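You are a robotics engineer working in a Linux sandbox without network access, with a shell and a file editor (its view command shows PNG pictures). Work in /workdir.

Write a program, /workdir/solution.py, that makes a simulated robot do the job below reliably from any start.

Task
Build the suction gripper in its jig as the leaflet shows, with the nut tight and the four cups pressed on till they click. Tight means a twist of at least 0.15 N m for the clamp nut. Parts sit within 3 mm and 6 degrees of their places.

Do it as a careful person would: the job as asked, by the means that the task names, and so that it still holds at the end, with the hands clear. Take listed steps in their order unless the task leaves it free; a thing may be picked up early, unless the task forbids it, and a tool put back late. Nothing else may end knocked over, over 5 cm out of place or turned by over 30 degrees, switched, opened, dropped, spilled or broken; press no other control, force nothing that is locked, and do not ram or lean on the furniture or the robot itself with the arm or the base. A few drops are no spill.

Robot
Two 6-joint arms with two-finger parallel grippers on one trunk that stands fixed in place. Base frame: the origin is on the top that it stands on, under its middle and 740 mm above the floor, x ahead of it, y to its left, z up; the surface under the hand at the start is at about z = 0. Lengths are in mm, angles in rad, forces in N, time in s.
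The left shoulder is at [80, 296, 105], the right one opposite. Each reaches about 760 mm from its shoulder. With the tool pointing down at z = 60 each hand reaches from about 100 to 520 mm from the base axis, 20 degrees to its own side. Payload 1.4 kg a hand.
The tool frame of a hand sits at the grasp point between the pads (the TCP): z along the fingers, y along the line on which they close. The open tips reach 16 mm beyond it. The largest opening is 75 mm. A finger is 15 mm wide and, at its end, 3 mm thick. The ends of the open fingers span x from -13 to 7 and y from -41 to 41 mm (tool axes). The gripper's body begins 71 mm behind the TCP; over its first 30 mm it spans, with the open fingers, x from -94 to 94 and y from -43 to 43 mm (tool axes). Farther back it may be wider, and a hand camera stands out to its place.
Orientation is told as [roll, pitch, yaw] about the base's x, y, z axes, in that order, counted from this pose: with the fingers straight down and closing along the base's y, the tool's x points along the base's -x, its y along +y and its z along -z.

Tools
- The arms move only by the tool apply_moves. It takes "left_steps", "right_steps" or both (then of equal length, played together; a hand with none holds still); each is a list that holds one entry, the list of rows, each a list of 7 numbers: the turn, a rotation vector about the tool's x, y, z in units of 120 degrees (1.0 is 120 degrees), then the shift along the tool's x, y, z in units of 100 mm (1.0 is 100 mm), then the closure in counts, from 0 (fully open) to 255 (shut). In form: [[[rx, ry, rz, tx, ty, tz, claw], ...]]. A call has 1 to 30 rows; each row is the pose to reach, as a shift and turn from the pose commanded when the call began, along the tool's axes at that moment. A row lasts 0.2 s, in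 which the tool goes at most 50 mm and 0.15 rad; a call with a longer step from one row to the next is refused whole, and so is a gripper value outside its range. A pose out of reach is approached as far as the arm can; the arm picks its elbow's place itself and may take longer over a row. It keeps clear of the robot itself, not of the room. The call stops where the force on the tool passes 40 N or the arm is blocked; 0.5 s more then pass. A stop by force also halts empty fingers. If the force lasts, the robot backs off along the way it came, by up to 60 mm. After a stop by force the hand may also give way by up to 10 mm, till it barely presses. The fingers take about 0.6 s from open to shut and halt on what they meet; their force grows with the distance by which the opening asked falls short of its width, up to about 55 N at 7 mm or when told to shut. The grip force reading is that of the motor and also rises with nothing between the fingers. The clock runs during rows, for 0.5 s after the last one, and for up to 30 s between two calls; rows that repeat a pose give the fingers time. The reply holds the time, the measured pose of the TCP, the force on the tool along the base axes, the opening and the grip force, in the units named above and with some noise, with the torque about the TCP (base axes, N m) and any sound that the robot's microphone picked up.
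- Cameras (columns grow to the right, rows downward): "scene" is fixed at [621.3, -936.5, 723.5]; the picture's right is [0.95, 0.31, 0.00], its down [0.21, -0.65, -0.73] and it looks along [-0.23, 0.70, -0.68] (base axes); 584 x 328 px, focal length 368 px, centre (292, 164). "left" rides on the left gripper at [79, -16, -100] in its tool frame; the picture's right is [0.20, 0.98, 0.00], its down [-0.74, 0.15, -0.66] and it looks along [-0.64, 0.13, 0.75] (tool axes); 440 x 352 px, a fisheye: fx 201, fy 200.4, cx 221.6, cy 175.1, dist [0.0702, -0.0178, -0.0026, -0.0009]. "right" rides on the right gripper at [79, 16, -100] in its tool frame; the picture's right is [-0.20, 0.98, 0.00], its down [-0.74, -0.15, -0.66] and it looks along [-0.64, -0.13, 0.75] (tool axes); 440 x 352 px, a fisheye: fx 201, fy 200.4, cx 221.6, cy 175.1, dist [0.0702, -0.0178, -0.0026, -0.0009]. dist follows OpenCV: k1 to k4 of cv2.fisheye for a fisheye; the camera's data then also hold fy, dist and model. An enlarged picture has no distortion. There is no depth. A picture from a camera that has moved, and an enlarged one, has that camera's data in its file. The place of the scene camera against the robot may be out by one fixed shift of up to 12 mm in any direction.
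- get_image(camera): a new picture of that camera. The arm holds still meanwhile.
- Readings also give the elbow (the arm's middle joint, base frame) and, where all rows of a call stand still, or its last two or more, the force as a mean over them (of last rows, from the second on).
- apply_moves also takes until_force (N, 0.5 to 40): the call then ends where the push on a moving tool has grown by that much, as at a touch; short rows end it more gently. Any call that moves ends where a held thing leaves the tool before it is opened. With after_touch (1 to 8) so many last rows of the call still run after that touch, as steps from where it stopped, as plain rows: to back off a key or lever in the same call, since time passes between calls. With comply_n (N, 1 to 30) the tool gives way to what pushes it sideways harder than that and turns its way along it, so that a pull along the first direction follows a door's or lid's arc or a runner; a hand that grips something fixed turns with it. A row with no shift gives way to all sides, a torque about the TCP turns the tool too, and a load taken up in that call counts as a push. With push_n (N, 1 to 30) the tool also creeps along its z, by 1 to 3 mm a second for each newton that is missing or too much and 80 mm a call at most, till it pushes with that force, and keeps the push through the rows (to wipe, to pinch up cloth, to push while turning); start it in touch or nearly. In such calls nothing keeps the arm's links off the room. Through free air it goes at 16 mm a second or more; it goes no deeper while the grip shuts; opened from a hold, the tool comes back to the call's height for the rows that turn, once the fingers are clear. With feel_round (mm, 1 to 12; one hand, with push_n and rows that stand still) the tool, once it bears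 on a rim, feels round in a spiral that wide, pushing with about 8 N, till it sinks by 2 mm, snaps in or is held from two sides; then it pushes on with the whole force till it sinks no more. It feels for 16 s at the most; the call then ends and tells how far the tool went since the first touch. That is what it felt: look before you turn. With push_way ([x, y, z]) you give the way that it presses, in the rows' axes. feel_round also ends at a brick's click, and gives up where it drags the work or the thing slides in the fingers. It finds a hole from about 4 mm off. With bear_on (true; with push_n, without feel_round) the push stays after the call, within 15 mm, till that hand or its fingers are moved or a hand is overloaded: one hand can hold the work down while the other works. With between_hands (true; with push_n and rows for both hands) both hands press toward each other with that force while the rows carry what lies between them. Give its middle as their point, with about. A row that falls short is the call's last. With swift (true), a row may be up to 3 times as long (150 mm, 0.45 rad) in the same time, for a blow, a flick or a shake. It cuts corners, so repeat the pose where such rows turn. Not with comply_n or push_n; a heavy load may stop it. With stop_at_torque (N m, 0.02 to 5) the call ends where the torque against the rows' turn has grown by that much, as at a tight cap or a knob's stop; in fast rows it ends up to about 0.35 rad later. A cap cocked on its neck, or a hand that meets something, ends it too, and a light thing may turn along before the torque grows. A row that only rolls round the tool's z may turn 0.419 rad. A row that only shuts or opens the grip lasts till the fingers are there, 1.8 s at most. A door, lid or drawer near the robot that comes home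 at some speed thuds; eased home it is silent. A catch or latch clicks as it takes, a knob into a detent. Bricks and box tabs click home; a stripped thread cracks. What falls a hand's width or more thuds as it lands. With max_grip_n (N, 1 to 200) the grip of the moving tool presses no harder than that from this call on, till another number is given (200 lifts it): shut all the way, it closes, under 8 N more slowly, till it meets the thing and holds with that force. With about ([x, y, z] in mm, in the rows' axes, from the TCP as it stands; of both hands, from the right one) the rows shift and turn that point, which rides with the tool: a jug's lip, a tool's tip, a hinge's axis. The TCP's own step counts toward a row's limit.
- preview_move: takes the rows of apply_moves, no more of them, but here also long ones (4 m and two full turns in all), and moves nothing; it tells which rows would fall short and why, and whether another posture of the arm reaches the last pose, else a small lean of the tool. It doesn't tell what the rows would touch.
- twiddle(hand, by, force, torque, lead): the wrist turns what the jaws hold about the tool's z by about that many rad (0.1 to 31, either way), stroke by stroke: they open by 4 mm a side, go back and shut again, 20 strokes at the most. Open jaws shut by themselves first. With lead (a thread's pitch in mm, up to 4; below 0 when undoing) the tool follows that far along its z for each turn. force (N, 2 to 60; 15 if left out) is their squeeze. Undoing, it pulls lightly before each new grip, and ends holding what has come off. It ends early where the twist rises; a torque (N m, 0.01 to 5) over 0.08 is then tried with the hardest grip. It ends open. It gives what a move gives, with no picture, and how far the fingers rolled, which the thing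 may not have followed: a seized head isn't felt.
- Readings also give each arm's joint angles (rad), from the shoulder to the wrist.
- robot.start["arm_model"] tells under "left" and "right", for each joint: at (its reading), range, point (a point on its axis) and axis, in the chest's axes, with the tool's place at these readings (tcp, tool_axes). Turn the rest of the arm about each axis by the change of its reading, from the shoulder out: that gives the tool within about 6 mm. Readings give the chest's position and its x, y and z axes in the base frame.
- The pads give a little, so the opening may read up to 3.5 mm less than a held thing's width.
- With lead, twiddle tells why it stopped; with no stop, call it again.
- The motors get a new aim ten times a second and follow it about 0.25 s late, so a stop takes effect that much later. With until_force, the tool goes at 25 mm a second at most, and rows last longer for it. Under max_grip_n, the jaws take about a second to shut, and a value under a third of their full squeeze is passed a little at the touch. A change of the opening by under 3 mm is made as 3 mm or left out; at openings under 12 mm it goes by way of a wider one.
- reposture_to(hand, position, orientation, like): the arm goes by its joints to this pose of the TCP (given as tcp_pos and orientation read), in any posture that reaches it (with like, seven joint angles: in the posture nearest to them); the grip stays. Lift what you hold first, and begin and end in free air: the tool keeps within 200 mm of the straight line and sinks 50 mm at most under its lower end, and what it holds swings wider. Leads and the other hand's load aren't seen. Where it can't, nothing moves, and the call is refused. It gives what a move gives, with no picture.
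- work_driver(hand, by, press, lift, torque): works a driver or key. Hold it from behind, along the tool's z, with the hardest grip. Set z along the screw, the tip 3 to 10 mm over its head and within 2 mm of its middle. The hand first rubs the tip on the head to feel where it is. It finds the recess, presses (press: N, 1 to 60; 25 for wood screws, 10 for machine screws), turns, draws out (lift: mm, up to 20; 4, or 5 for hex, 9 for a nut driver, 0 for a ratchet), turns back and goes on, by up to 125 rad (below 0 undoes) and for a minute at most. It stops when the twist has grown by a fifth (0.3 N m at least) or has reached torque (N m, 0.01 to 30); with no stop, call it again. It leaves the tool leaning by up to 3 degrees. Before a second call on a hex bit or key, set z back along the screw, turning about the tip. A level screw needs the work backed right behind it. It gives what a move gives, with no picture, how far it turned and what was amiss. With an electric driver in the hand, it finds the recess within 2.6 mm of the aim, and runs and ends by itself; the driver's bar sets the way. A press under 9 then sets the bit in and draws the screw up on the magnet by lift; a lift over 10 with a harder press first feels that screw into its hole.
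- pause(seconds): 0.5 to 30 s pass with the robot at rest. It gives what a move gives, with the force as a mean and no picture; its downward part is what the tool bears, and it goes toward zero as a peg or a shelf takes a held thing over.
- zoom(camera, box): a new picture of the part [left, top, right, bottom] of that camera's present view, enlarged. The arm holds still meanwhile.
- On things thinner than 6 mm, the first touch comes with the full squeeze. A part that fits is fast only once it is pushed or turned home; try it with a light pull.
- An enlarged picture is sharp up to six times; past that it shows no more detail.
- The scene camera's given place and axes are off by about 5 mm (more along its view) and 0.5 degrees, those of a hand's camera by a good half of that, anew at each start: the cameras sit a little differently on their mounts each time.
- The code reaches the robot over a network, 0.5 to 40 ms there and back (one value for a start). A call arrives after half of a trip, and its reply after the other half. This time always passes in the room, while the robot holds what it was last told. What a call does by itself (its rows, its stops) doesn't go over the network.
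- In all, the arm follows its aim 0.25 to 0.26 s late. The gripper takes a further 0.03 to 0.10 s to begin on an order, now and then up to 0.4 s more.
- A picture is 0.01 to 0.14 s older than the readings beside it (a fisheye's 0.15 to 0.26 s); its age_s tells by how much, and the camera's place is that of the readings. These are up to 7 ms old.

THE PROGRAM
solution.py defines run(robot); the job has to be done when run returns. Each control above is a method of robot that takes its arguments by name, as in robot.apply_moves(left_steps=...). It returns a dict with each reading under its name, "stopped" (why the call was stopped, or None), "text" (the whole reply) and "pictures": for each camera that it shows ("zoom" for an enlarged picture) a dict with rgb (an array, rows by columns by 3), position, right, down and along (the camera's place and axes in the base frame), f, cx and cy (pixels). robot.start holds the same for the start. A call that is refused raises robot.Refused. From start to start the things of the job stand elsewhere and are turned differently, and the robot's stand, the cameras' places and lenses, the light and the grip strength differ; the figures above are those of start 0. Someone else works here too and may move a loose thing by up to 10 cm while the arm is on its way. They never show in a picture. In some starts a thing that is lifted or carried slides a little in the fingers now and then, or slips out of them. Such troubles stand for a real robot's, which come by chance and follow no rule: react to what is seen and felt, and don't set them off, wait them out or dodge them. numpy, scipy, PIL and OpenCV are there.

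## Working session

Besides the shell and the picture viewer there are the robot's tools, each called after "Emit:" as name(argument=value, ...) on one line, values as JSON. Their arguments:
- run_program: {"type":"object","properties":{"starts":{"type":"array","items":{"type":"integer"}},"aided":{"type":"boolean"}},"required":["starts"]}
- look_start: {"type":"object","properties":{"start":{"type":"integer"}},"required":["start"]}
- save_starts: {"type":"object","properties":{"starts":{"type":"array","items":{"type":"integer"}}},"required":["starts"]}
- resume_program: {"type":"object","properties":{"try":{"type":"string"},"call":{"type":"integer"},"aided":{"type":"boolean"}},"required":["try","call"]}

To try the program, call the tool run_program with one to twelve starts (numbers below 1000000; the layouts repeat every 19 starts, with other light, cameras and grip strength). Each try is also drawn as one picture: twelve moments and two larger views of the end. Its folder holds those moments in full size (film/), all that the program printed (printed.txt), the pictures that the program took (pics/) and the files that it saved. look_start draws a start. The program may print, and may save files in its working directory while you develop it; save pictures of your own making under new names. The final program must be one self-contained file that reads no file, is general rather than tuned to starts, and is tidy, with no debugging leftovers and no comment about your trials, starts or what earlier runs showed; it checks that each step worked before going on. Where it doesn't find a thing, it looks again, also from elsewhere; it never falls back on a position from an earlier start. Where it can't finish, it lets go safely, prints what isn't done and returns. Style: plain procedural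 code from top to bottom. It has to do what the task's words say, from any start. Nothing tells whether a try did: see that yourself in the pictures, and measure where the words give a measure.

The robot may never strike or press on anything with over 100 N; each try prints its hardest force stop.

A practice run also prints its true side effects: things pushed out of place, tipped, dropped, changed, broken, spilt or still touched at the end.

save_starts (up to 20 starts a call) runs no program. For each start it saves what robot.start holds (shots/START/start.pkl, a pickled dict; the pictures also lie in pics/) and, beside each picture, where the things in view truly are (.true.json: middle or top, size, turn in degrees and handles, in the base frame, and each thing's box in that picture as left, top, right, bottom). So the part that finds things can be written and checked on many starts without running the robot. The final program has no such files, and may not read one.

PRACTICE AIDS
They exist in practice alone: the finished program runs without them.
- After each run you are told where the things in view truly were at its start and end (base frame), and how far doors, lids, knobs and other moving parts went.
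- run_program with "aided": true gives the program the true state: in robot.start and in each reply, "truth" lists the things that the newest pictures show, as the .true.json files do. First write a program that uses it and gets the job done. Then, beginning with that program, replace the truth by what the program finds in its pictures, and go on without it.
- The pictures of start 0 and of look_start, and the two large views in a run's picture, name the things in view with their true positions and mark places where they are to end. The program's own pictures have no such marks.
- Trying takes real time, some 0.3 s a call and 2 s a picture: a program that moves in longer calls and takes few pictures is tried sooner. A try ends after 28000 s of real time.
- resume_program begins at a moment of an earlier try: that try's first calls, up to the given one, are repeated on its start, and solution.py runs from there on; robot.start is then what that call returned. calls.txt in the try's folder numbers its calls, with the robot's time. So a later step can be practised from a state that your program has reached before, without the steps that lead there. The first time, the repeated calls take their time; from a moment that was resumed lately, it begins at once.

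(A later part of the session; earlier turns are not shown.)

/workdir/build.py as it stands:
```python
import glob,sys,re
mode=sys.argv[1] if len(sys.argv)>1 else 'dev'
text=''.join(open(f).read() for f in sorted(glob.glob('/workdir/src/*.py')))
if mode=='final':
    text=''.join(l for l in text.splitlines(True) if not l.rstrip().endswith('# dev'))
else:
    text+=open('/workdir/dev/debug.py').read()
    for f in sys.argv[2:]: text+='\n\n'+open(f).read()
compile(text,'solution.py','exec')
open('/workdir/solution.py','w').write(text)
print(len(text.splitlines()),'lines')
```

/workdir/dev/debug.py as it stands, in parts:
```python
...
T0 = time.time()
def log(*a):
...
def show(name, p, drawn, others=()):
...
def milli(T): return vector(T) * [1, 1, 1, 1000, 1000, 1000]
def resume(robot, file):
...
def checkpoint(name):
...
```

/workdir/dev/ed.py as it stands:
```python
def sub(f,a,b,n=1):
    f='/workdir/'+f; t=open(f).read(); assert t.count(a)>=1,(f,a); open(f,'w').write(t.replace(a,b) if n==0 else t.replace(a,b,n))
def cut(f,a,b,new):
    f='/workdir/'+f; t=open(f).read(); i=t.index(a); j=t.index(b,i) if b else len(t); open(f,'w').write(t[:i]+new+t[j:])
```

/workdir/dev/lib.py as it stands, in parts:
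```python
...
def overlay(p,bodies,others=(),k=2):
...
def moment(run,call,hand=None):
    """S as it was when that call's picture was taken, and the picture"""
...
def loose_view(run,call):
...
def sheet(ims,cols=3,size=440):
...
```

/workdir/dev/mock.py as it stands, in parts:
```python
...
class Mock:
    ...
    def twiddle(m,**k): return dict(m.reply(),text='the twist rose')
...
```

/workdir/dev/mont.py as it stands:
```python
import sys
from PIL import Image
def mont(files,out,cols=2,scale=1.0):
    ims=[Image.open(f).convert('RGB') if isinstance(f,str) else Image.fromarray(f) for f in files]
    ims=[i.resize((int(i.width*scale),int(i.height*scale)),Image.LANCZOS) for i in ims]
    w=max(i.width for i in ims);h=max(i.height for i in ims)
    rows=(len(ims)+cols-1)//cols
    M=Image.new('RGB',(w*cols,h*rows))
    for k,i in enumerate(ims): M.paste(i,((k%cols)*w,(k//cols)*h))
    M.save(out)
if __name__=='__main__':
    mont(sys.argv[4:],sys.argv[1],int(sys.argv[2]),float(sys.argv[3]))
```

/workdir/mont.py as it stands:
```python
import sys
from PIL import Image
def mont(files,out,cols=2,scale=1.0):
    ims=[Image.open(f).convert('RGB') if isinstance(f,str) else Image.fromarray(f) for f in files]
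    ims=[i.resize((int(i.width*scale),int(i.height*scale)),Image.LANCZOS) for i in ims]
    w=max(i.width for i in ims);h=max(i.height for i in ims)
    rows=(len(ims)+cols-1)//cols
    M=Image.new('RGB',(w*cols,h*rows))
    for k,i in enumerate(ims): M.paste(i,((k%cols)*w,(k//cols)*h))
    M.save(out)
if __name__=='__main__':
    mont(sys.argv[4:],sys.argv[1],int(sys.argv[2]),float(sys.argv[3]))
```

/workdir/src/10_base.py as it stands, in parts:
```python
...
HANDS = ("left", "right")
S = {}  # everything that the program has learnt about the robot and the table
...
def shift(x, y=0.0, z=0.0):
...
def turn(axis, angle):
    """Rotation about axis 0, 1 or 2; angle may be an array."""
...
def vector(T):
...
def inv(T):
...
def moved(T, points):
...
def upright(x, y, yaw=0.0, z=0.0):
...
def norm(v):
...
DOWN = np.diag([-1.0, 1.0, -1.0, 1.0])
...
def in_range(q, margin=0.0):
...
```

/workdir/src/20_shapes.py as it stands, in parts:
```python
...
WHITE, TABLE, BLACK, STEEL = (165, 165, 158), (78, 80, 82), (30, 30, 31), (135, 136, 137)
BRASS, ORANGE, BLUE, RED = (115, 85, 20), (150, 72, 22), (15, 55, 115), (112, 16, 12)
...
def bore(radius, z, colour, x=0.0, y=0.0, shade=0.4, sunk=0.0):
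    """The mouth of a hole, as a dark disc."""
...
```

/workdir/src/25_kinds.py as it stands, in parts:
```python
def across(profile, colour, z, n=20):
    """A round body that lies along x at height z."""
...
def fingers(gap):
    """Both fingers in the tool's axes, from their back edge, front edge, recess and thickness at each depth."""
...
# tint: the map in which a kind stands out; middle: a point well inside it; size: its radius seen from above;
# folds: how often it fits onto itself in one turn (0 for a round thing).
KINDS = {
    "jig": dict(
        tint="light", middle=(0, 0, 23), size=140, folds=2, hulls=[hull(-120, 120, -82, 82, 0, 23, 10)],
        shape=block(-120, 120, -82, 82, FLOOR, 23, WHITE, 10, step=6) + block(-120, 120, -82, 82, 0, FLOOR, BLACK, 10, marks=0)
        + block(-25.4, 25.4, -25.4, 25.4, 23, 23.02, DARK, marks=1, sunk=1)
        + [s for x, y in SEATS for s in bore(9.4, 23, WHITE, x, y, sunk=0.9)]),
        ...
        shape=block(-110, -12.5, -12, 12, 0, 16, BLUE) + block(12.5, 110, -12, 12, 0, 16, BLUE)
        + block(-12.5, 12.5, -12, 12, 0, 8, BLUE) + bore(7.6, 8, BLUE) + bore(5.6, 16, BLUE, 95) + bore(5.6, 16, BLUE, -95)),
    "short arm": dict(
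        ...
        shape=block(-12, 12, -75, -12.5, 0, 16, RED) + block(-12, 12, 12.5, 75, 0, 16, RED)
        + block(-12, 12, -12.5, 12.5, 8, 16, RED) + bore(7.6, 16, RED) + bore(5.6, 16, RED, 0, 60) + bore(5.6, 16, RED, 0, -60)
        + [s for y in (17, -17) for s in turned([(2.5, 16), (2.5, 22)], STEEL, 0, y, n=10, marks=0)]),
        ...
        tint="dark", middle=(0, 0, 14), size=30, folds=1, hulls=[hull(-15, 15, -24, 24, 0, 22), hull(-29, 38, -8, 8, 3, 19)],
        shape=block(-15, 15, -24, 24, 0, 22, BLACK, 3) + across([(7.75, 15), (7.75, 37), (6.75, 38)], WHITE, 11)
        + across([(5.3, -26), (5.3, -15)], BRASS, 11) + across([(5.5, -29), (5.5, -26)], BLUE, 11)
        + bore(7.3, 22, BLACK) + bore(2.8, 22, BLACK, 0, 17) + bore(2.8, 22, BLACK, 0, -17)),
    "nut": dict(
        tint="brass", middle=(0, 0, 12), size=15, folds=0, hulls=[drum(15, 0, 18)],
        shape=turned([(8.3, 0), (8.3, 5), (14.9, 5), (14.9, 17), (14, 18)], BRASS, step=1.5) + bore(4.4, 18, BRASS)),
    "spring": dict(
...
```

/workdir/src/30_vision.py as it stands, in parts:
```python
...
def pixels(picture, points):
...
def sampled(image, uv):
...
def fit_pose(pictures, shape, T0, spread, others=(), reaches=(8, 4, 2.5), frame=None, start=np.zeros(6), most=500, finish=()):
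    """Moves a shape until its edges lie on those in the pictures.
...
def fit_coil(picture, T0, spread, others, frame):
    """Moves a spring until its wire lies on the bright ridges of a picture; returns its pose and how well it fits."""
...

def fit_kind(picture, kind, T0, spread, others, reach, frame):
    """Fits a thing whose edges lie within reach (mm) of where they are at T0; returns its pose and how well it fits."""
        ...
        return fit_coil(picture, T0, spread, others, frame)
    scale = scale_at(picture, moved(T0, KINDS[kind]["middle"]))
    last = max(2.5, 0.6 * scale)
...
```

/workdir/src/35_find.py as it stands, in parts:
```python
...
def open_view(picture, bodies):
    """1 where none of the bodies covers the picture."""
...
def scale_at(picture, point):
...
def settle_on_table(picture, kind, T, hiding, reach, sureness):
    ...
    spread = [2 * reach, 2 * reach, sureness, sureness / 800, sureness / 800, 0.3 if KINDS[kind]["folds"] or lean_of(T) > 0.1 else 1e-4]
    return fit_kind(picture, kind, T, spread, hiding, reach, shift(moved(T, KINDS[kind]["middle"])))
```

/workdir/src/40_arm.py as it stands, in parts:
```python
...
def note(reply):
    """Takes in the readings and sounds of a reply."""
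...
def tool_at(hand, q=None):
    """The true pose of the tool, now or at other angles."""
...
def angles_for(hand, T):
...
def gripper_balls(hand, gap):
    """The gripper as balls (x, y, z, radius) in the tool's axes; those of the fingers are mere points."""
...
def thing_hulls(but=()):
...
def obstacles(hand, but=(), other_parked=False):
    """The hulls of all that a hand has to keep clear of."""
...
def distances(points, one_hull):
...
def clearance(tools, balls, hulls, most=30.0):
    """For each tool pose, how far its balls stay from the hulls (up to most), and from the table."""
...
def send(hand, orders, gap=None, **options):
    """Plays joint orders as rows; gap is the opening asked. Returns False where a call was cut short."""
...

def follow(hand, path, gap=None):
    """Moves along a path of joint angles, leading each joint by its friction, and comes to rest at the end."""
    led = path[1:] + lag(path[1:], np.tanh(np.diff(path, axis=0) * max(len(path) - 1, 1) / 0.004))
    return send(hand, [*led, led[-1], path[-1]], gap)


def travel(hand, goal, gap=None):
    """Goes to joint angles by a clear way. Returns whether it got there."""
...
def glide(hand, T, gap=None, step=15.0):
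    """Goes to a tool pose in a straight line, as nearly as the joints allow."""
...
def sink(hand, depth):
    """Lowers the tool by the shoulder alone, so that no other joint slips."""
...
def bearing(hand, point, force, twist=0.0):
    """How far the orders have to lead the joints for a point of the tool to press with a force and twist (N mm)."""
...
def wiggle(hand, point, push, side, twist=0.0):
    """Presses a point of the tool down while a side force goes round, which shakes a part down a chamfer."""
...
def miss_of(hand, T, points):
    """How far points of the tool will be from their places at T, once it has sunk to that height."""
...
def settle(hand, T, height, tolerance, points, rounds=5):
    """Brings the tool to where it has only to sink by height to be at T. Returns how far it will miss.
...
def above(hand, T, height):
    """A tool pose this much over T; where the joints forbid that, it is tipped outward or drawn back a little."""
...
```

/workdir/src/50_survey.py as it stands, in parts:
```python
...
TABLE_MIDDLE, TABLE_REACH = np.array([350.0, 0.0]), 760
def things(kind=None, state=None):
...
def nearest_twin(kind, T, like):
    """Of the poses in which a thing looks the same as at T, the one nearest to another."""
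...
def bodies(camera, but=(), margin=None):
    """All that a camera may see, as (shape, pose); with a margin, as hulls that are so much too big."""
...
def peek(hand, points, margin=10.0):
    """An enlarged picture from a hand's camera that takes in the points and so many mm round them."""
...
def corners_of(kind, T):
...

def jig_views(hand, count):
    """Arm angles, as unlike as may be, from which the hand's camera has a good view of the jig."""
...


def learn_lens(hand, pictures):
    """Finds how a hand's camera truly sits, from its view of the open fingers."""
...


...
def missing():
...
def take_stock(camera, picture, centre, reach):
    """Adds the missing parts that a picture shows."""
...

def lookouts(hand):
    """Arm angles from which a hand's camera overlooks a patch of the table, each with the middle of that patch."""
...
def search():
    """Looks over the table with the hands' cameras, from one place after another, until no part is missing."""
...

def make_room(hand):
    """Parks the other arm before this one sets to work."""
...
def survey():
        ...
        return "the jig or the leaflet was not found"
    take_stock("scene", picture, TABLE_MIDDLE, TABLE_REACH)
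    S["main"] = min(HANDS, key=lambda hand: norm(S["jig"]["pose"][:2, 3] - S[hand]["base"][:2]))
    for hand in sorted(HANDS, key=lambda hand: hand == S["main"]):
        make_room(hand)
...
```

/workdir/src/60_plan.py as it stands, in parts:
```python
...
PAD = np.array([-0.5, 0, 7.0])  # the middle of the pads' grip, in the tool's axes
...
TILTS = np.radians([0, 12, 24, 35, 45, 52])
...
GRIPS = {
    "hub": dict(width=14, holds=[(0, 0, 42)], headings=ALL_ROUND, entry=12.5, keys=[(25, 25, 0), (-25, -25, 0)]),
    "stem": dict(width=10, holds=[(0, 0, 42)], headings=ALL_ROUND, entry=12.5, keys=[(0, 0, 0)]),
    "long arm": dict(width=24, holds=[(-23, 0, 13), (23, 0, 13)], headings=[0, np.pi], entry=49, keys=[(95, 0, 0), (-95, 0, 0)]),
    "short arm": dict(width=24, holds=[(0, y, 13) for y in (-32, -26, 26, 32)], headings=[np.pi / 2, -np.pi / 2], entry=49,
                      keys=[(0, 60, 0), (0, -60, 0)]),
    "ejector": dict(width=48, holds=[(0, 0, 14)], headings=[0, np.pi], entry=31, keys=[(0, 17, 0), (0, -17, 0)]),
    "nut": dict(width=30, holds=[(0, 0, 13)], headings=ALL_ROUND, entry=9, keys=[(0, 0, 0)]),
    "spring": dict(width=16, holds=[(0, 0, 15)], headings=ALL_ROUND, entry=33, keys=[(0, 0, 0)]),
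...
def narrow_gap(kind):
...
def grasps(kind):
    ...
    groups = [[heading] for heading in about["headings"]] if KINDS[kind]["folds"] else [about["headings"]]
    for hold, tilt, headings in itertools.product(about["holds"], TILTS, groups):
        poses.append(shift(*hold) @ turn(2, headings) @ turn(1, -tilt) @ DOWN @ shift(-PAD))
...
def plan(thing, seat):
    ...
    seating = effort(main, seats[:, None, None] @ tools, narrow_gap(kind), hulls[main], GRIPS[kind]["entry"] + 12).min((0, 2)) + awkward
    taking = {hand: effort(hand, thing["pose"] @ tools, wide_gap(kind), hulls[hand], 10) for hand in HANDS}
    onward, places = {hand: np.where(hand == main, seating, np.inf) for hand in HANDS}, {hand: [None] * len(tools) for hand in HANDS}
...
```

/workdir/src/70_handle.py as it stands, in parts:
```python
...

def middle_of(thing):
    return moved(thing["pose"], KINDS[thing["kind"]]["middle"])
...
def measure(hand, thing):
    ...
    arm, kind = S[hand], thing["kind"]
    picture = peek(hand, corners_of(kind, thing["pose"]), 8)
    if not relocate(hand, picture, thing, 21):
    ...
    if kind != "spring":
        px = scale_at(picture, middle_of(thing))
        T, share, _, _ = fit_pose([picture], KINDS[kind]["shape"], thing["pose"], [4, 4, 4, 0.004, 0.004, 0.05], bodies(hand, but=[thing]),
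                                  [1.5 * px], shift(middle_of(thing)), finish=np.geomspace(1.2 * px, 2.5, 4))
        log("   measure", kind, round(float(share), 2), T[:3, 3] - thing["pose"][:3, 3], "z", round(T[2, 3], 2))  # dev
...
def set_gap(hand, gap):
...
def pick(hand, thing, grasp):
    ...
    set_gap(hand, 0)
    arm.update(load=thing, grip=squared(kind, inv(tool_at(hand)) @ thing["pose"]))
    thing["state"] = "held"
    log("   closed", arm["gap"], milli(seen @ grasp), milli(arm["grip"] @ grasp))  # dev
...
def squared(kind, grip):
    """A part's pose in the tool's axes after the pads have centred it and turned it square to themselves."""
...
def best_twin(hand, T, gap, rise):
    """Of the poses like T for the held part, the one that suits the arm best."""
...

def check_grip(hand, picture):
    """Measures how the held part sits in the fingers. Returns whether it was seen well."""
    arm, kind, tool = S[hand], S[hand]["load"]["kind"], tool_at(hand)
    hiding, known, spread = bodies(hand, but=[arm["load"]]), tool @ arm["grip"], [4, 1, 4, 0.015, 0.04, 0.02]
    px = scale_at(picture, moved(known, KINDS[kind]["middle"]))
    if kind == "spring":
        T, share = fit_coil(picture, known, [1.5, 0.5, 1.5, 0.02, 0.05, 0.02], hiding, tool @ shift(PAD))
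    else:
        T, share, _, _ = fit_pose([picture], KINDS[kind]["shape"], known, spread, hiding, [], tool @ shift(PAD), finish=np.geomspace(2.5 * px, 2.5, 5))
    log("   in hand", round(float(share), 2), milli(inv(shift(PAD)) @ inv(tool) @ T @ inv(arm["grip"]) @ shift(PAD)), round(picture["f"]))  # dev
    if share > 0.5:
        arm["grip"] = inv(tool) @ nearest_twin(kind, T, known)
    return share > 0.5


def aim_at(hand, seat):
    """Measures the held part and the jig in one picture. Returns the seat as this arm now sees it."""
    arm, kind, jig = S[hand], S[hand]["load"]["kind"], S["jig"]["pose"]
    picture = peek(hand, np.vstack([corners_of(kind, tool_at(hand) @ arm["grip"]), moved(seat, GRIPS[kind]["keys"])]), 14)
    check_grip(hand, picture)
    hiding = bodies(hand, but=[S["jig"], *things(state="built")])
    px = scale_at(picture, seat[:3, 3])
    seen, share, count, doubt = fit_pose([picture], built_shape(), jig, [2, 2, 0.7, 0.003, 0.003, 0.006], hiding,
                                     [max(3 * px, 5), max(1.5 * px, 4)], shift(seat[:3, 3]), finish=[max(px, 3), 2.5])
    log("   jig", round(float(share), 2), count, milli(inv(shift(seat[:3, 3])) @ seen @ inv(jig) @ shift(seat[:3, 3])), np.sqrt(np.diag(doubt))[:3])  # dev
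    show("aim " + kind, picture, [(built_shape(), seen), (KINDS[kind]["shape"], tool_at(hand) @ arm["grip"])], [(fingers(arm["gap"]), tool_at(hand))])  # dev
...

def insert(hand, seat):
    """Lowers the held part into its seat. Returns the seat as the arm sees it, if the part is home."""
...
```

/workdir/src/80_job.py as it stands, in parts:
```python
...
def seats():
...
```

View /tmp/m.png

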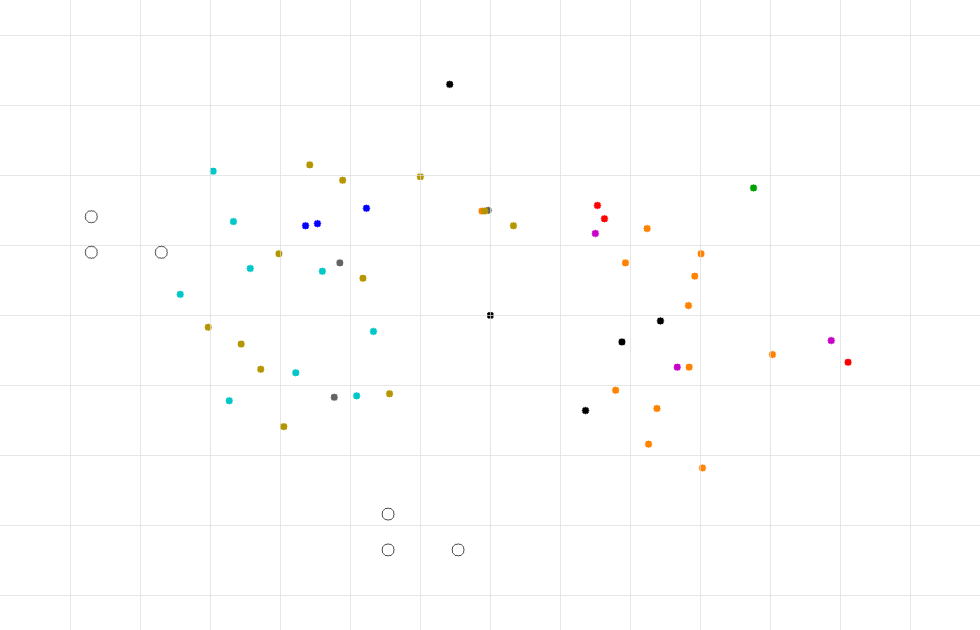

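```bash
cd /workdir; cat > /tmp/e.py <<'EOF'
exec(open('/workdir/dev/ed.py').read())
f='src/25_kinds.py'
sub(f,'across([(7.75, 15), (7.75, 37), (6.75, 38)], WHITE, 11)','across([(8, 15), (8, 36.6), (7, 37.6)], WHITE, 11)')
sub(f,'across([(5.3, -26), (5.3, -15)], BRASS, 11)','across([(5.5, -26), (5.5, -15)], BRASS, 11)')
sub(f,'bore(7.3, 22, BLACK) + bore(2.8, 22, BLACK, 0, 17) + bore(2.8, 22, BLACK, 0, -17)','bore(7.5, 22, BLACK) + bore(3, 22, BLACK, 0, 17) + bore(3, 22, BLACK, 0, -17)')
sub(f,'bore(7.6, 8, BLUE) + bore(5.6, 16, BLUE, 95) + bore(5.6, 16, BLUE, -95)','bore(7.9, 8, BLUE) + bore(5.7, 16, BLUE, 95) + bore(5.7, 16, BLUE, -95)')
sub(f,'bore(7.6, 16, RED) + bore(5.6, 16, RED, 0, 60) + bore(5.6, 16, RED, 0, -60)','bore(7.9, 16, RED) + bore(5.7, 16, RED, 0, 60) + bore(5.7, 16, RED, 0, -60)')
f='src/35_find.py'
sub(f,'''    return fit_kind(picture, kind, T, spread, hiding, reach, shift(moved(T, KINDS[kind]["middle"])))''',
'''    starts = [T, T @ turn(2, np.pi)] if kind == "ejector" else [T]  # its dark body alone doesn't tell which way round it is
    return max((fit_kind(picture, kind, P, spread, hiding, reach, shift(moved(T, KINDS[kind]["middle"]))) for P in starts),
               key=lambda fit: fit[1])''')
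f='src/50_survey.py'
cut(f,'def jig_views','def learn_lens','''def viewpoints(hand, swings, count):
    """Random arm angles at which the hand points downward, well clear of all things."""
    angles = S["dice"].uniform([swings[0], -0.6, 0.7, 0, -0.6, -1.9], [swings[1], 1.2, 2.5, 1.45, 0.6, 1.9], (count, 6))
    tools = tool_at(hand, angles)
    able = (tools[:, 2, 2] < -0.65) & (tools[:, 2, 3] > 120) & (tools[:, 2, 3] < 330)
    room, lowest = clearance(tools[able], gripper_balls(hand, 75), obstacles(hand, other_parked=True), 60)
    return angles[able][(room > 55) & (lowest > 110)]


def in_view(hand, angles, points):
    """For each set of angles: which points the hand's camera shows clear of the fingers, and the way to them."""
    tools = tool_at(hand, angles)
    sight = points - (tools @ S[hand]["lens"])[:, None, :3, 3]
    local = sight @ tools[:, :3, :3]
    ahead, aside = np.arctan2(-local[..., 0], local[..., 2]), np.arctan2(np.abs(local[..., 1]), norm(local[..., ::2]))
    return (ahead > 0) & (ahead < 0.6) & (aside < 0.6), sight


def jig_views(hand, count):
    """Arm angles, as unlike as may be, from which the hand's camera has a good view of the jig."""
    jig = S["jig"]["pose"]
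    way = jig[:2, 3] - S[hand]["base"][:2]
    angles = viewpoints(hand, np.arctan2(way[1], way[0]) + np.array([-0.7, 0.7]), 30000)
    shown, sight = in_view(hand, angles, moved(jig, [[x, y, 23] for x in (-120, 0, 120) for y in (-82, 0, 82)]))
    distance = norm(sight[:, 4])
    good = (shown.mean(1) > 0.6) & (distance < max(300, norm(way) - 170)) & (sight[:, 4, 2] < -0.55 * distance)
    angles, merit = angles[good], (shown.mean(1) + distance / 400 - 0.1 * norm(angles[:, 4:]))[good]
    log("views", len(angles))  # dev
    views = [angles[merit.argmax()]] if len(angles) else []
    while 0 < len(views) < count:
        views.append(angles[np.argmax(norm((angles[:, None] - views) * [2, 1.5, 1.5, 1.5, 1.5, 0.7]).min(1))])
    return views


''')
cut(f,'def lookouts','def make_room','''def search(near=None):
    """Looks over the table with the hands' cameras, from one place after another, until no part is missing.

    It begins near the given spot, or else with what the scene camera could not see.
    """
    spots = moved(S["front"], np.stack(np.meshgrid(np.arange(-600, 601, 25), np.arange(-380, 330, 25), 15), -1).reshape(-1, 3))
    spots = spots[np.all([distances(spots, one) > 5 for one in thing_hulls(things(state="loose"))], axis=0)]
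    worth = np.exp(-(norm((moved(inv(S["front"]), spots)) / [520, 300, 1e9])) ** 4)
    if near is None:
        worth *= 1 - 0.7 * sampled(S["overview"], pixels(S["scene"], spots) * 4)[:]
    else:
        worth = 0.01 * worth + np.exp(-(norm(spots[:, :2] - near[:2]) / 130) ** 2)
    views = []
    for hand in HANDS:
        angles = viewpoints(hand, (-2.3, 2.3), 7000)
        shown, sight = in_view(hand, angles, spots)
        views += [(hand, q, good) for q, good in zip(angles, shown & (norm(sight) < 400) & (sight[..., 2] < -0.6 * norm(sight)))]
    for _ in range(30):
        if not missing():
            break
        hand, q, good = views.pop(np.argmax([worth[good].sum() * (1 + 0.4 * (hand == S["working"])) for hand, _, good in views]))
        if good.any() and make_room(hand) and travel(hand, q, 75):
            picture = peek(hand, spots[good], 25)
            log("search", hand, spots[good].mean(0), good.sum(), round(worth.sum()), missing())  # dev
            take_stock(hand, picture, spots[good].mean(0)[:2], 260)
            worth[good] *= 0.5 - 0.38 * sampled(open_view(picture, bodies(hand)), pixels(picture, spots[good]))
    return not missing()


''')
sub(f,'''    take_stock("scene", picture, TABLE_MIDDLE, TABLE_REACH)
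''','''    take_stock("scene", picture, TABLE_MIDDLE, TABLE_REACH)
    S["overview"] = open_view(S["scene"], bodies("scene", margin=10))
''')
sub(f,'pixels(S["scene"], spots) * 4)[:]','pixels(S["scene"], spots))')
f='src/70_handle.py'
sub(f,'''    arm.update(load=thing, grip=squared(kind, inv(tool_at(hand)) @ thing["pose"]))
''','''    arm["load"] = thing
    arm["grip"] = arm["taken"] = squared(kind, inv(tool_at(hand)) @ thing["pose"])
''')
cut(f,'def check_grip','def aim_at','''def check_grip(hand, picture):
    """Measures how the held part sits in the fingers. Returns whether it was seen well.

    Unless the picture clearly says otherwise, it still sits nearly as it was taken.
    """
    arm, kind, tool = S[hand], S[hand]["load"]["kind"], tool_at(hand)
    hiding, known, pad, shape = bodies(hand, but=[arm["load"]]), tool @ arm["taken"], tool @ shift(PAD), KINDS[kind]["shape"]
    px = scale_at(picture, moved(known, KINDS[kind]["middle"]))
    if kind == "spring":
        T, share = fit_coil(picture, known, [1.5, 0.5, 1.5, 0.02, 0.05, 0.02], hiding, pad)
    else:
        slid, merit, _, _ = fit_pose([picture], shape, tool @ arm["grip"], [4, 1, 4, 0.015, 0.04, 0.02], hiding, [], pad,
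                                     finish=np.geomspace(2.5 * px, 2.5, 5))
        T, share, _, _ = fit_pose([picture], shape, known, [0.25, 0.15, 0.25, 0.002, 0.003, 0.003], hiding, [], pad,
                                  0.5 * vector(inv(pad) @ slid @ inv(known) @ pad), finish=np.geomspace(px + 2, 2.5, 3))
        log("   loose", round(float(merit), 2), milli(inv(pad) @ slid @ inv(known) @ pad))  # dev
        if merit > max(share + 0.1, 0.5):
            T, share, arm["taken"] = slid, merit, inv(tool) @ nearest_twin(kind, slid, known)
    log("   in hand", round(float(share), 2), milli(inv(pad) @ T @ inv(known) @ pad), round(picture["f"]))  # dev
    if share > 0.5:
        arm["grip"] = inv(tool) @ nearest_twin(kind, T, known)
    return share > 0.5


''')
cut(f,'def insert(hand, seat)',None,'''def line_up(hand, seat, aside):
    """Holds the part just over its seat, so that sinking brings it to the mouth. Returns the seat as the arm sees it."""
    arm, about = S[hand], GRIPS[S[hand]["load"]["kind"]]
    glide(hand, shift(0, 0, about["entry"] + 12) @ seat @ inv(arm["grip"]), step=8)
    for look in range(4):
        seen = aim_at(hand, seat)
        meeting, keys = shift(*aside, about["entry"] - 0.5) @ seen @ inv(arm["grip"]), moved(arm["grip"], about["keys"])
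        log("   miss", round(miss_of(hand, meeting, keys), 2))  # dev
        if look == 3 or (look and miss_of(hand, meeting, keys) < 0.5 + 0.2 * look):
            break
        settle(hand, meeting, 5, 0.5, keys)
    log("   hover", milli(over(hand, seen)), arm["force"])  # dev
    return seen


def work_down(hand, seen, height):
    """Lets the part down to a height over its seat, shaking it where it catches. Returns whether it got there."""
    arm = S[hand]
    for side in (1.3, 2.0, 2.6):
        if over(hand, seen)[2, 3] > height:
            wiggle(hand, arm["grip"][:3, 3], 2.5, side, 150)
            log("   wiggled", milli(over(hand, seen)), arm["force"])  # dev
    return over(hand, seen)[2, 3] <= height


def insert(hand, seat):
    """Lowers the held part into its seat. Returns the seat as the arm sees it, if the part is home."""
    arm, kind = S[hand], S[hand]["load"]["kind"]
    entry = GRIPS[kind]["entry"]
    seat = best_twin(hand, seat, narrow_gap(kind), entry + 12)
    if seat is None or not travel(hand, angles_for(hand, above(hand, shift(0, 0, entry) @ seat @ inv(arm["grip"]), 30))):
        return None
    for aside in ASIDE:
        seen = line_up(hand, seat, aside)
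        sink(hand, over(hand, seen)[2, 3] - entry + 6)
        log("   sunk", milli(over(hand, seen)), arm["force"])  # dev
        checkpoint("sunk " + kind)  # dev
        if kind in ("nut", "cup"): raise SystemExit  # dev
        if work_down(hand, seen, entry - 4):
            glide(hand, shift(0, 0, -3) @ seen @ inv(arm["grip"]), step=4)
            log("   down", milli(over(hand, seen)), arm["force"])  # dev
            if work_down(hand, seen, 2):
                return seen
    return None
''')
sub(f,'def middle_of','ASIDE = [(0, 0)] + [(r * np.cos(2.4 * k), r * np.sin(2.4 * k)) for k, r in enumerate(np.linspace(1.1, 2, 8))]\n\n\ndef middle_of')
sub('src/70_handle.py','raise SystemExit','raise Stop')
open('/workdir/dev/debug.py','a').write('class Stop(Exception): pass\n')
EOF
python3 /tmp/e.py; cat > dev/t_b.py <<'EOF'
def run(robot):
    resume(robot, "/workdir/runs/023_start7/state_0301.pkl")
    try: bring(*seats()[8])
    except Stop: pass
    hand = "right"; arm = S[hand]; seat = seats()[8][1]
    aim_at(hand, seat)
    wiggle(hand, arm["grip"][:3, 3], 2.5, 1.3)
    log("wig", milli(over(hand, seat)), arm["force"]); aim_at(hand, seat)
    checkpoint("on thread")
    for k in range(3):
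        r = note(S["robot"].twiddle(hand=hand, by=20, force=15, torque=0.3, lead=1.25))
        log(r["text"].split("\n")[0], r["stopped"], S["heard"][-300:]); S["heard"] = ""
        log(milli(over(hand, seat)), arm["gap"], arm["force"], arm["torque"], arm["q"])
        show("tw", peek(hand, corners_of("nut", seat), 14), [])
EOF
python3 build.py dev dev/t_b.py
```

```text
1757 lines
```

Emit:
resume_program(try="023_start7", call=301)

```text
start 7: the program crashed; ended at 593 s after 3 calls; force stops 0; side effects: none; picture: runs/027_start7/film.png
truly, at the start (base frame, mm): square hub middle [265.0, 3.0, 35.0], turned -138.0 degrees; long arm middle [347.0, 30.0, 8.0], turned -44.0 degrees; short arm middle [583.0, -200.0, 11.0], turned -114.0 degrees; vacuum ejector middle [470.0, -363.0, 11.0], turned -35.0 degrees; cup stem middle [183.0, -180.0, 36.0], turned -143.0 degrees; coil spring middle [199.0, 152.0, 12.0], turned -23.0 degrees; cup stem middle [351.0, 83.0, 36.0], turned -66.0 degrees; cup stem middle [213.0, 73.0, 36.0], turned 90.0 degrees; coil spring middle [72.0, 132.0, 12.0], turned 66.0 degrees; cup stem middle [83.0, 20.0, 36.0], turned 157.0 degrees; clamp nut middle [501.0, -444.0, 9.0], turned 53.0 degrees; suction cup middle [415.0, -405.0, 16.0], turned 143.0 degrees; suction cup middle [610.0, -370.0, 16.0], turned 116.0 degrees; suction cup middle [461.0, -89.0, 16.0], turned -165.0 degrees; suction cup middle [553.0, -286.0, 16.0], turned -46.0 degrees; assembly jig middle [364.0, -202.0, 12.0], turned -45.0 degrees
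truly, at the end (base frame, mm): square hub middle [364.0, -202.0, 45.0], turned -135.0 degrees; long arm middle [364.0, -201.0, 40.0], turned 135.0 degrees; short arm middle [364.0, -201.0, 43.0], turned -45.0 degrees; vacuum ejector middle [367.0, -204.0, 59.0], turned -45.0 degrees; cup stem middle [431.0, -269.0, 46.0], turned -158.0 degrees; coil spring middle [199.0, 152.0, 12.0], turned -23.0 degrees; coil spring middle [72.0, 132.0, 12.0], turned 66.0 degrees; clamp nut middle [501.0, -444.0, 9.0], turned 53.0 degrees; suction cup middle [415.0, -405.0, 16.0], turned 143.0 degrees; suction cup middle [610.0, -370.0, 16.0], turned 116.0 degrees; suction cup middle [461.0, -89.0, 16.0], turned -165.0 degrees; suction cup middle [553.0, -286.0, 16.0], turned -46.0 degrees; tennis ball middle [725.0, -413.0, 37.0], turned 153.0 degrees; green dish middle [725.0, -413.0, 12.0], turned -27.0 degrees; assembly jig middle [364.0, -202.0, 12.0], turned -45.0 degrees
Traceback (most recent call last):
  File "solution.py", line 1746, in run
    try: bring(*seats()[8])
         ~~~~~^^^^^^^^^^^^^
  File "solution.py", line 1685, in bring
    search()
    ~~~~~~^^
  File "solution.py", line 1251, in search
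    worth *= 1 - 0.7 * sampled(S["overview"], pixels(S["scene"], spots))
                               ~^^^^^^^^^^^^
KeyError: 'overview'
```

```bash
cd /workdir; sed 's/  */ /g' runs/027_start7/log.txt | cut -c1-420 | tail -42; python3 mont.py /tmp/m.png 3 1 $(ls runs/027_start7/v*jpg | tail -6)
```

```text
 216 588 #301 plan nut [ 499.47 -457.51] right cost 1.9 tilt 12 to None
 220 592 #303 relocate nut 0.85 0.91 [1.49 3.06 0.01] 0.0 202
 221 592 #303 relocate cup 0.91 1.0 [0.68 1.7 1.19] -0.0 202
 222 592 #304 relocate nut 0.88 0.5 [-0.77 -0.05 0.42] -0.0 1253
```

```bash
cd /workdir; cat > /tmp/a.py <<'EOF'
exec(open('/workdir/dev/lib.py').read())
ims=[]
k,v=loose_view('027_start7',304); ims.append(overlay(v[0],[(KINDS[k]['shape'],v[1])],v[2],2))
p=moment('027_start7',303); ims.append(overlay(p,[(KINDS[t['kind']]['shape'],t['pose']) for t in things(state='loose')],[],2))
sheet(ims,2,700)
EOF
python3 /tmp/a.py
```

```text
(no output)
```

View /tmp/m.png

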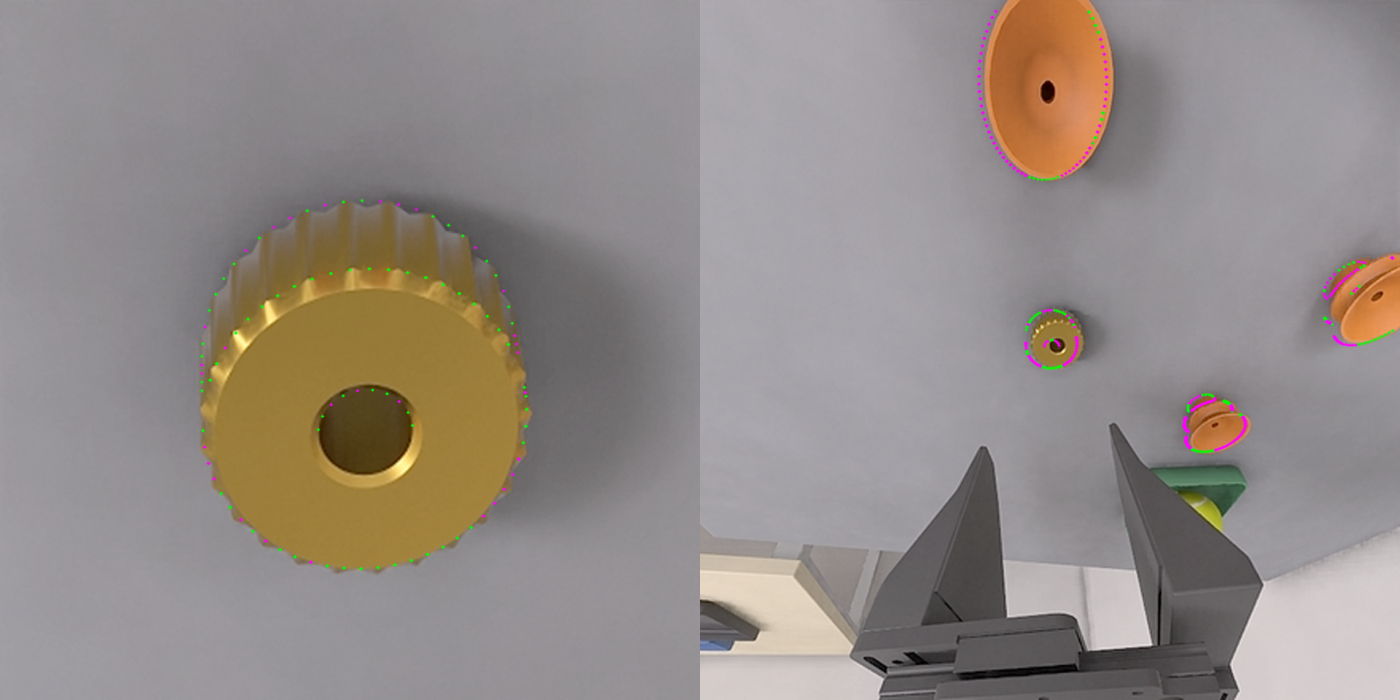

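```bash
cd /workdir; cat > /tmp/e.py <<'EOF'
exec(open('/workdir/dev/ed.py').read())
f='src/25_kinds.py'
sub(f,'''tint="brass", middle=(0, 0, 12), size=15, folds=0,''','''tint="brass", middle=(0, 0, 12), size=15, folds=0, rough=1.3,''')
sub(f,'''(14.9, 5), (14.9, 17), (14, 18)], BRASS, step=1.5) + bore(4.4, 18, BRASS)''','''(14.9, 5), (14.9, 17), (14, 18)], BRASS, step=1.5) + bore(4.3, 18, BRASS, sunk=0.7)''')
sub(f,'(0 for a round thing).','(0 for a round thing); rough: how blurred its outline is (mm).')
f='src/30_vision.py'
sub(f,'def fit_kind(','''def narrowing(picture, kind, T, reach):
    """How far to seek a thing's edges (pixels) in each round of a fit, beginning with reach (mm)."""
    scale = scale_at(picture, moved(T, KINDS[kind]["middle"]))
    last = max(2.5, KINDS[kind].get("rough", 0.55) * scale)
    first = max(1.2 * last, reach * scale)
    return np.geomspace(first, last, 3 + int(np.log2(first / last)))


def fit_kind(''')
cut(f,'''    scale = scale_at(picture, moved(T0, KINDS[kind]["middle"]))''',None,'''    return fit_pose([picture], KINDS[kind]["shape"], T0, spread, others, narrowing(picture, kind, T0, reach), frame)[:2]
''')
f='src/70_handle.py'
sub(f,'peek(hand, corners_of(kind, thing["pose"]), 8)','peek(hand, corners_of(kind, thing["pose"]), 16)')
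sub(f,'''        px = scale_at(picture, middle_of(thing))
''','')
sub(f,'[1.5 * px], shift(middle_of(thing)), finish=np.geomspace(1.2 * px, 2.5, 4))','[], shift(middle_of(thing)), finish=narrowing(picture, kind, thing["pose"], 1.3))')
sub(f,'''    px = scale_at(picture, moved(known, KINDS[kind]["middle"]))
''','')
sub(f,'finish=np.geomspace(2.5 * px, 2.5, 5)','finish=narrowing(picture, kind, known, 2.5)')
sub(f,'finish=np.geomspace(px + 2, 2.5, 3)','finish=narrowing(picture, kind, known, 1.3)')
sub('src/60_plan.py','''    for hold, tilt, headings in itertools.product(about["holds"], TILTS, groups):''','''    for hold, tilt, headings in itertools.product(about["holds"], TILTS, groups):''')
sub('src/60_plan.py','''    taking = {hand''','''    if kind == "nut":
        seating[tools[:, 0, 2, 2] > -0.999] = np.inf  # the hand has to turn it about its own axis
    taking = {hand''')
EOF
python3 /tmp/e.py; python3 build.py dev dev/t_b.py
```

```text
1762 lines
```

Emit:
resume_program(try="023_start7", call=301)

```text
start 7: the program ran to its end; ended at 794 s after 27 calls; force stops 0; side effects: sg ejector is still touched; picture: runs/028_start7/film.png
truly, at the start (base frame, mm): square hub middle [265.0, 3.0, 35.0], turned -138.0 degrees; long arm middle [347.0, 30.0, 8.0], turned -44.0 degrees; short arm middle [583.0, -200.0, 11.0], turned -114.0 degrees; vacuum ejector middle [470.0, -363.0, 11.0], turned -35.0 degrees; cup stem middle [183.0, -180.0, 36.0], turned -143.0 degrees; coil spring middle [199.0, 152.0, 12.0], turned -23.0 degrees; cup stem middle [351.0, 83.0, 36.0], turned -66.0 degrees; cup stem middle [213.0, 73.0, 36.0], turned 90.0 degrees; coil spring middle [72.0, 132.0, 12.0], turned 66.0 degrees; cup stem middle [83.0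, 20.0, 36.0], turned 157.0 degrees; clamp nut middle [501.0, -444.0, 9.0], turned 53.0 degrees; suction cup middle [415.0, -405.0, 16.0], turned 143.0 degrees; suction cup middle [610.0, -370.0, 16.0], turned 116.0 degrees; suction cup middle [461.0, -89.0, 16.0], turned -165.0 degrees; suction cup middle [553.0, -286.0, 16.0], turned -46.0 degrees; assembly jig middle [364.0, -202.0, 12.0], turned -45.0 degrees
truly, at the end (base frame, mm): square hub middle [364.0, -201.0, 45.0], turned -135.0 degrees; long arm middle [364.0, -201.0, 40.0], turned 135.0 degrees; short arm middle [364.0, -201.0, 43.0], turned -45.0 degrees; vacuum ejector middle [367.0, -204.0, 59.0], turned -45.0 degrees; cup stem middle [432.0, -269.0, 46.0], turned -159.0 degrees; coil spring middle [199.0, 152.0, 12.0], turned -23.0 degrees; cup stem middle [322.0, -244.0, 46.0], turned -100.0 degrees; cup stem middle [297.0, -134.0, 46.0], turned 60.0 degrees; coil spring middle [72.0, 132.0, 12.0], turned 66.0 degrees; cup stem middle [407.0, -159.0, 46.0], turned -174.0 degrees; coil spring middle [89.0, -96.0, 12.0], turned -141.0 degrees; clamp nut middle [364.0, -201.0, 86.0], turned 47.0 degrees; suction cup middle [415.0, -405.0, 16.0], turned 143.0 degrees; suction cup middle [610.0, -370.0, 16.0], turned 116.0 degrees; suction cup middle [461.0, -89.0, 16.0], turned -165.0 degrees; suction cup middle [553.0, -286.0, 16.0], turned -46.0 degrees
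```

```bash
cd /workdir; sed 's/  */ /g' runs/028_start7/log.txt | grep -v "relocate\|checkp"| cut -c1-520 | tail -42; python3 mont.py /tmp/m.png 3 1 $(ls runs/028_start7/v*jpg | tail -6)
```

```text
 0 588 #301 plan nut [ 499.47 -457.51] right cost 2.4 tilt 0 to None
 6 591 #304 measure nut 0.94 [0.26 0.54 1.05] z 1.45
 16 604 #309 settle [3.1, 2.1, 1.2] [ 0.86 4.95 -3.19 1.65 3.02 3.44]
 17 605 #310 closed 28.7 [ 1.12 -0.97 1.89 7.09 -0.87 -0.07] [ 1.63 0. 2.13 0. -1.22 0.08]
 28 614 #314 loose 0.88 [ -1.38 0.08 -1.28 -3.73 -16.47 -1.6 ]
 28 614 #314 in hand 0.88 [ -1.38 0.08 -1.28 -3.73 -16.47 -1.6 ] 890
 28 614 #314 jig 0.83 206 [ 0.23 0.58 -0.05 0.03 -0.59 -4.85] [0.09 0.07 0.17]
 28 614 #314 miss 0.94
 37 622 #317 settle [1.5, 0.9, 0.4] [ 1.29 0.46 -3.82 6.01 1.88 1.51]
 38 622 #318 loose 0.92 [ 0.24 0.02 -0.21 -1.85 -1.59 -0.47]
 38 622 #318 in hand 0.91 [ 0.06 -0.01 0. -0.04 -0.18 -0.01] 891
 39 622 #318 jig 0.75 177 [ 0.18 0.88 -0.38 -0.2 0.26 -5.8 ] [0.09 0.07 0.16]
 39 622 #318 miss 0.29
 39 622 #318 hover [ -0.3 -0.34 11.77 -10.48 6.35 1.05] [ 1.3 -1. -1. ]
 44 624 #319 sunk [-0.46 0.9 8.32 3.06 0.88 -0.1 ] [-3.2 -1.2 0.7]
 45 624 #320 loose 0.92 [ 0.17 -0.01 -0.13 -0.68 -12.87 0.02]
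 45 624 #320 in hand 0.88 [ 0.08 -0.03 -0.01 0.01 -0.69 -0.01] 891
 46 624 #320 jig 0.75 169 [ 0.56 0.32 -0.98 -0.79 2.2 -2.99] [0.08 0.06 0.14]
 57 629 #321 wig [ -0.31 0.64 7.72 -1.78 3.7 3136.8 ] [-3.8 -1.2 4.7]
 58 629 #322 loose 0.92 [ 0.21 0.01 -0.18 -0.72 -13.82 0.16]
 58 629 #322 in hand 0.86 [ 0.09 -0.03 -0.01 0.01 -0.78 -0.01] 891
 59 629 #322 jig 0.77 171 [ 0.9 1.08 -1.1 -1.41 1.87 -1.78] [0.07 0.06 0.14]
 128 694 #323 t: 694.5 None fingers rolled: 2.583 strokes: 5
 128 694 #323 [ 3.96 0.6 -26.68 -46.22 24.9 451.65] 75.0 [0.2 1.4 2.9] [-0.07 -0.08 0.01] [ 0.19 0.16 1.89 1.12 -0. 2.05]
 171 742 #325 t: 741.7 the arm has no room for the strokes fingers rolled: 0.052 strokes: 3 stopped: the arm has no room for the strokes
 171 742 #325 [ 7.11 -2.43 -24.88 -61.74 57.94 428.34] 59.6 [-5.8 -0.1 -0.4] [-0.03 -0.14 -0.03] [ 0.17 0.18 1.86 1.17 -0.01 2.05]
 217 794 #327 t: 794.1 the arm has no room for the strokes fingers rolled: 0.052 strokes: 3 stopped: the arm has no room for the strokes
 217 794 #327 [ 9.07 -4.4 -25.27 -61.51 58.2 421.4 ] 59.5 [5.8 1. 4. ] [-0.13 0.07 0.05] [ 0.16 0.18 1.86 1.16 -0.01 2.05]
```

```bash
cd /workdir; cat > /tmp/e.py <<'EOF'
exec(open('/workdir/dev/ed.py').read())
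sub('src/40_arm.py','def follow(hand, path, gap=None):','def follow(hand, path, gap=None, lead=0.0, **options):')
sub('src/40_arm.py','''    return send(hand, [*led, led[-1], path[-1]], gap)''','''    return send(hand, np.array([*led, led[-1], path[-1]]) + lead, gap, **options)''')
sub('src/60_plan.py','"nut": dict(width=30, holds=[(0, 0, 13)]','"nut": dict(width=30, holds=[(0, 0, 14)]')
EOF
python3 /tmp/e.py; grep -n "checkpoint on thread" runs/028_start7/log.txt; cat > dev/t_b.py <<'EOF'
def circle(hand, seat, heights):
    way = seat[:2, 3] - S[hand]["base"][:2]
    headings = np.arctan2(way[1], way[0]) + np.linspace(2, -2, 33)
    tools = np.array([upright(*seat[:2, 3], heading, seat[2, 3] + z + 14) @ DOWN @ shift(-PAD) for heading, z in zip(headings, np.linspace(*heights, 33))])
    path = angles_for(hand, tools)
    return path[in_range(path, 0.05)]

def run(robot):
    resume(robot, "/workdir/runs/028_start7/state_0322.pkl")
    hand = "right"; arm = S[hand]; seat = seats()[8][1]
    z = over(hand, seat)[2, 3] + 0.5; nut = arm["load"]
    back = circle(hand, seat, (z, z))[::-1]
    follow(hand, np.vstack([arm["q"], back[back[:, 5] < arm["q"][5]]]))
    for k in range(18):
        path = circle(hand, seat, (z, z - 0.75))
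        send(hand, [arm["aim"]] * 2, 0, max_grip_n=18)
        a = moved(inv(seat) @ tool_at(hand), PAD); q0 = arm["q"]; g = arm["gap"]
        ok = follow(hand, np.vstack([arm["q"], path[1:]]), lead=bearing(hand, PAD, [0, 0, -2]), stop_at_torque=0.2)
        log("stroke", k, ok, g, round(arm["q"][5] - q0[5], 2), a, moved(inv(seat) @ tool_at(hand), PAD), arm["force"], arm["torque"], round(1000 * (arm["aim"] - arm["q"])[5]))
        z -= 0.75
        set_gap(hand, 42); arm["load"] = None
        if not ok: checkpoint("stopped")
        back = circle(hand, seat, (z, z))[::-1]
        follow(hand, np.vstack([arm["q"], back[back[:, 5] < arm["q"][5]]]))
        if k % 3 == 0 or not ok:
            p = peek(hand, corners_of("nut", seat), 24); hid = bodies(hand, but=[nut])
            show("tw", p, [(KINDS["nut"]["shape"], shift(0, 0, z) @ seat)], hid)
            log("truth", [t["centre"] for t in S.get("truth", []) if "nut" in t["name"]], [t["yaw"] for t in S.get("truth", []) if "nut" in t["name"]], z)
        if not ok: break
EOF
python3 build.py dev dev/t_b.py
```

```text
28:  59  629 #322 checkpoint on thread
1777 lines
```

Emit:
resume_program(try="028_start7", call=21, aided=true)

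```text
start 7: the program ran to its end; ended at 440 s after 116 calls; force stops 0; side effects: none; picture: runs/029_start7/film.png
truly, at the start (base frame, mm): square hub middle [265.0, 3.0, 35.0], turned -138.0 degrees; long arm middle [347.0, 30.0, 8.0], turned -44.0 degrees; short arm middle [583.0, -200.0, 11.0], turned -114.0 degrees; vacuum ejector middle [470.0, -363.0, 11.0], turned -35.0 degrees; cup stem middle [183.0, -180.0, 36.0], turned -143.0 degrees; coil spring middle [199.0, 152.0, 12.0], turned -23.0 degrees; cup stem middle [351.0, 83.0, 36.0], turned -66.0 degrees; cup stem middle [213.0, 73.0, 36.0], turned 90.0 degrees; coil spring middle [72.0, 132.0, 12.0], turned 66.0 degrees; cup stem middle [83.0, 20.0, 36.0], turned 157.0 degrees; clamp nut middle [501.0, -444.0, 9.0], turned 53.0 degrees; suction cup middle [415.0, -405.0, 16.0], turned 143.0 degrees; suction cup middle [610.0, -370.0, 16.0], turned 116.0 degrees; suction cup middle [461.0, -89.0, 16.0], turned -165.0 degrees; suction cup middle [553.0, -286.0, 16.0], turned -46.0 degrees; assembly jig middle [364.0, -202.0, 12.0], turned -45.0 degrees
truly, at the end (base frame, mm): square hub middle [265.0, 3.0, 35.0], turned -138.0 degrees; long arm middle [347.0, 30.0, 8.0], turned -44.0 degrees; short arm middle [583.0, -200.0, 11.0], turned -114.0 degrees; vacuum ejector middle [470.0, -363.0, 11.0], turned -35.0 degrees; cup stem middle [183.0, -180.0, 36.0], turned -143.0 degrees; coil spring middle [199.0, 152.0, 12.0], turned -23.0 degrees; cup stem middle [351.0, 83.0, 36.0], turned -66.0 degrees; cup stem middle [213.0, 73.0, 36.0], turned 90.0 degrees; coil spring middle [72.0, 132.0, 12.0], turned 66.0 degrees; cup stem middle [83.0, 20.0, 36.0], turned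 157.0 degrees; coil spring middle [89.0, -96.0, 12.0], turned -141.0 degrees; clamp nut middle [501.0, -444.0, 9.0], turned 53.0 degrees; suction cup middle [415.0, -405.0, 16.0], turned 143.0 degrees; suction cup middle [610.0, -370.0, 16.0], turned 116.0 degrees; suction cup middle [461.0, -89.0, 16.0], turned -165.0 degrees; suction cup middle [553.0, -286.0, 16.0], turned -46.0 degrees
```

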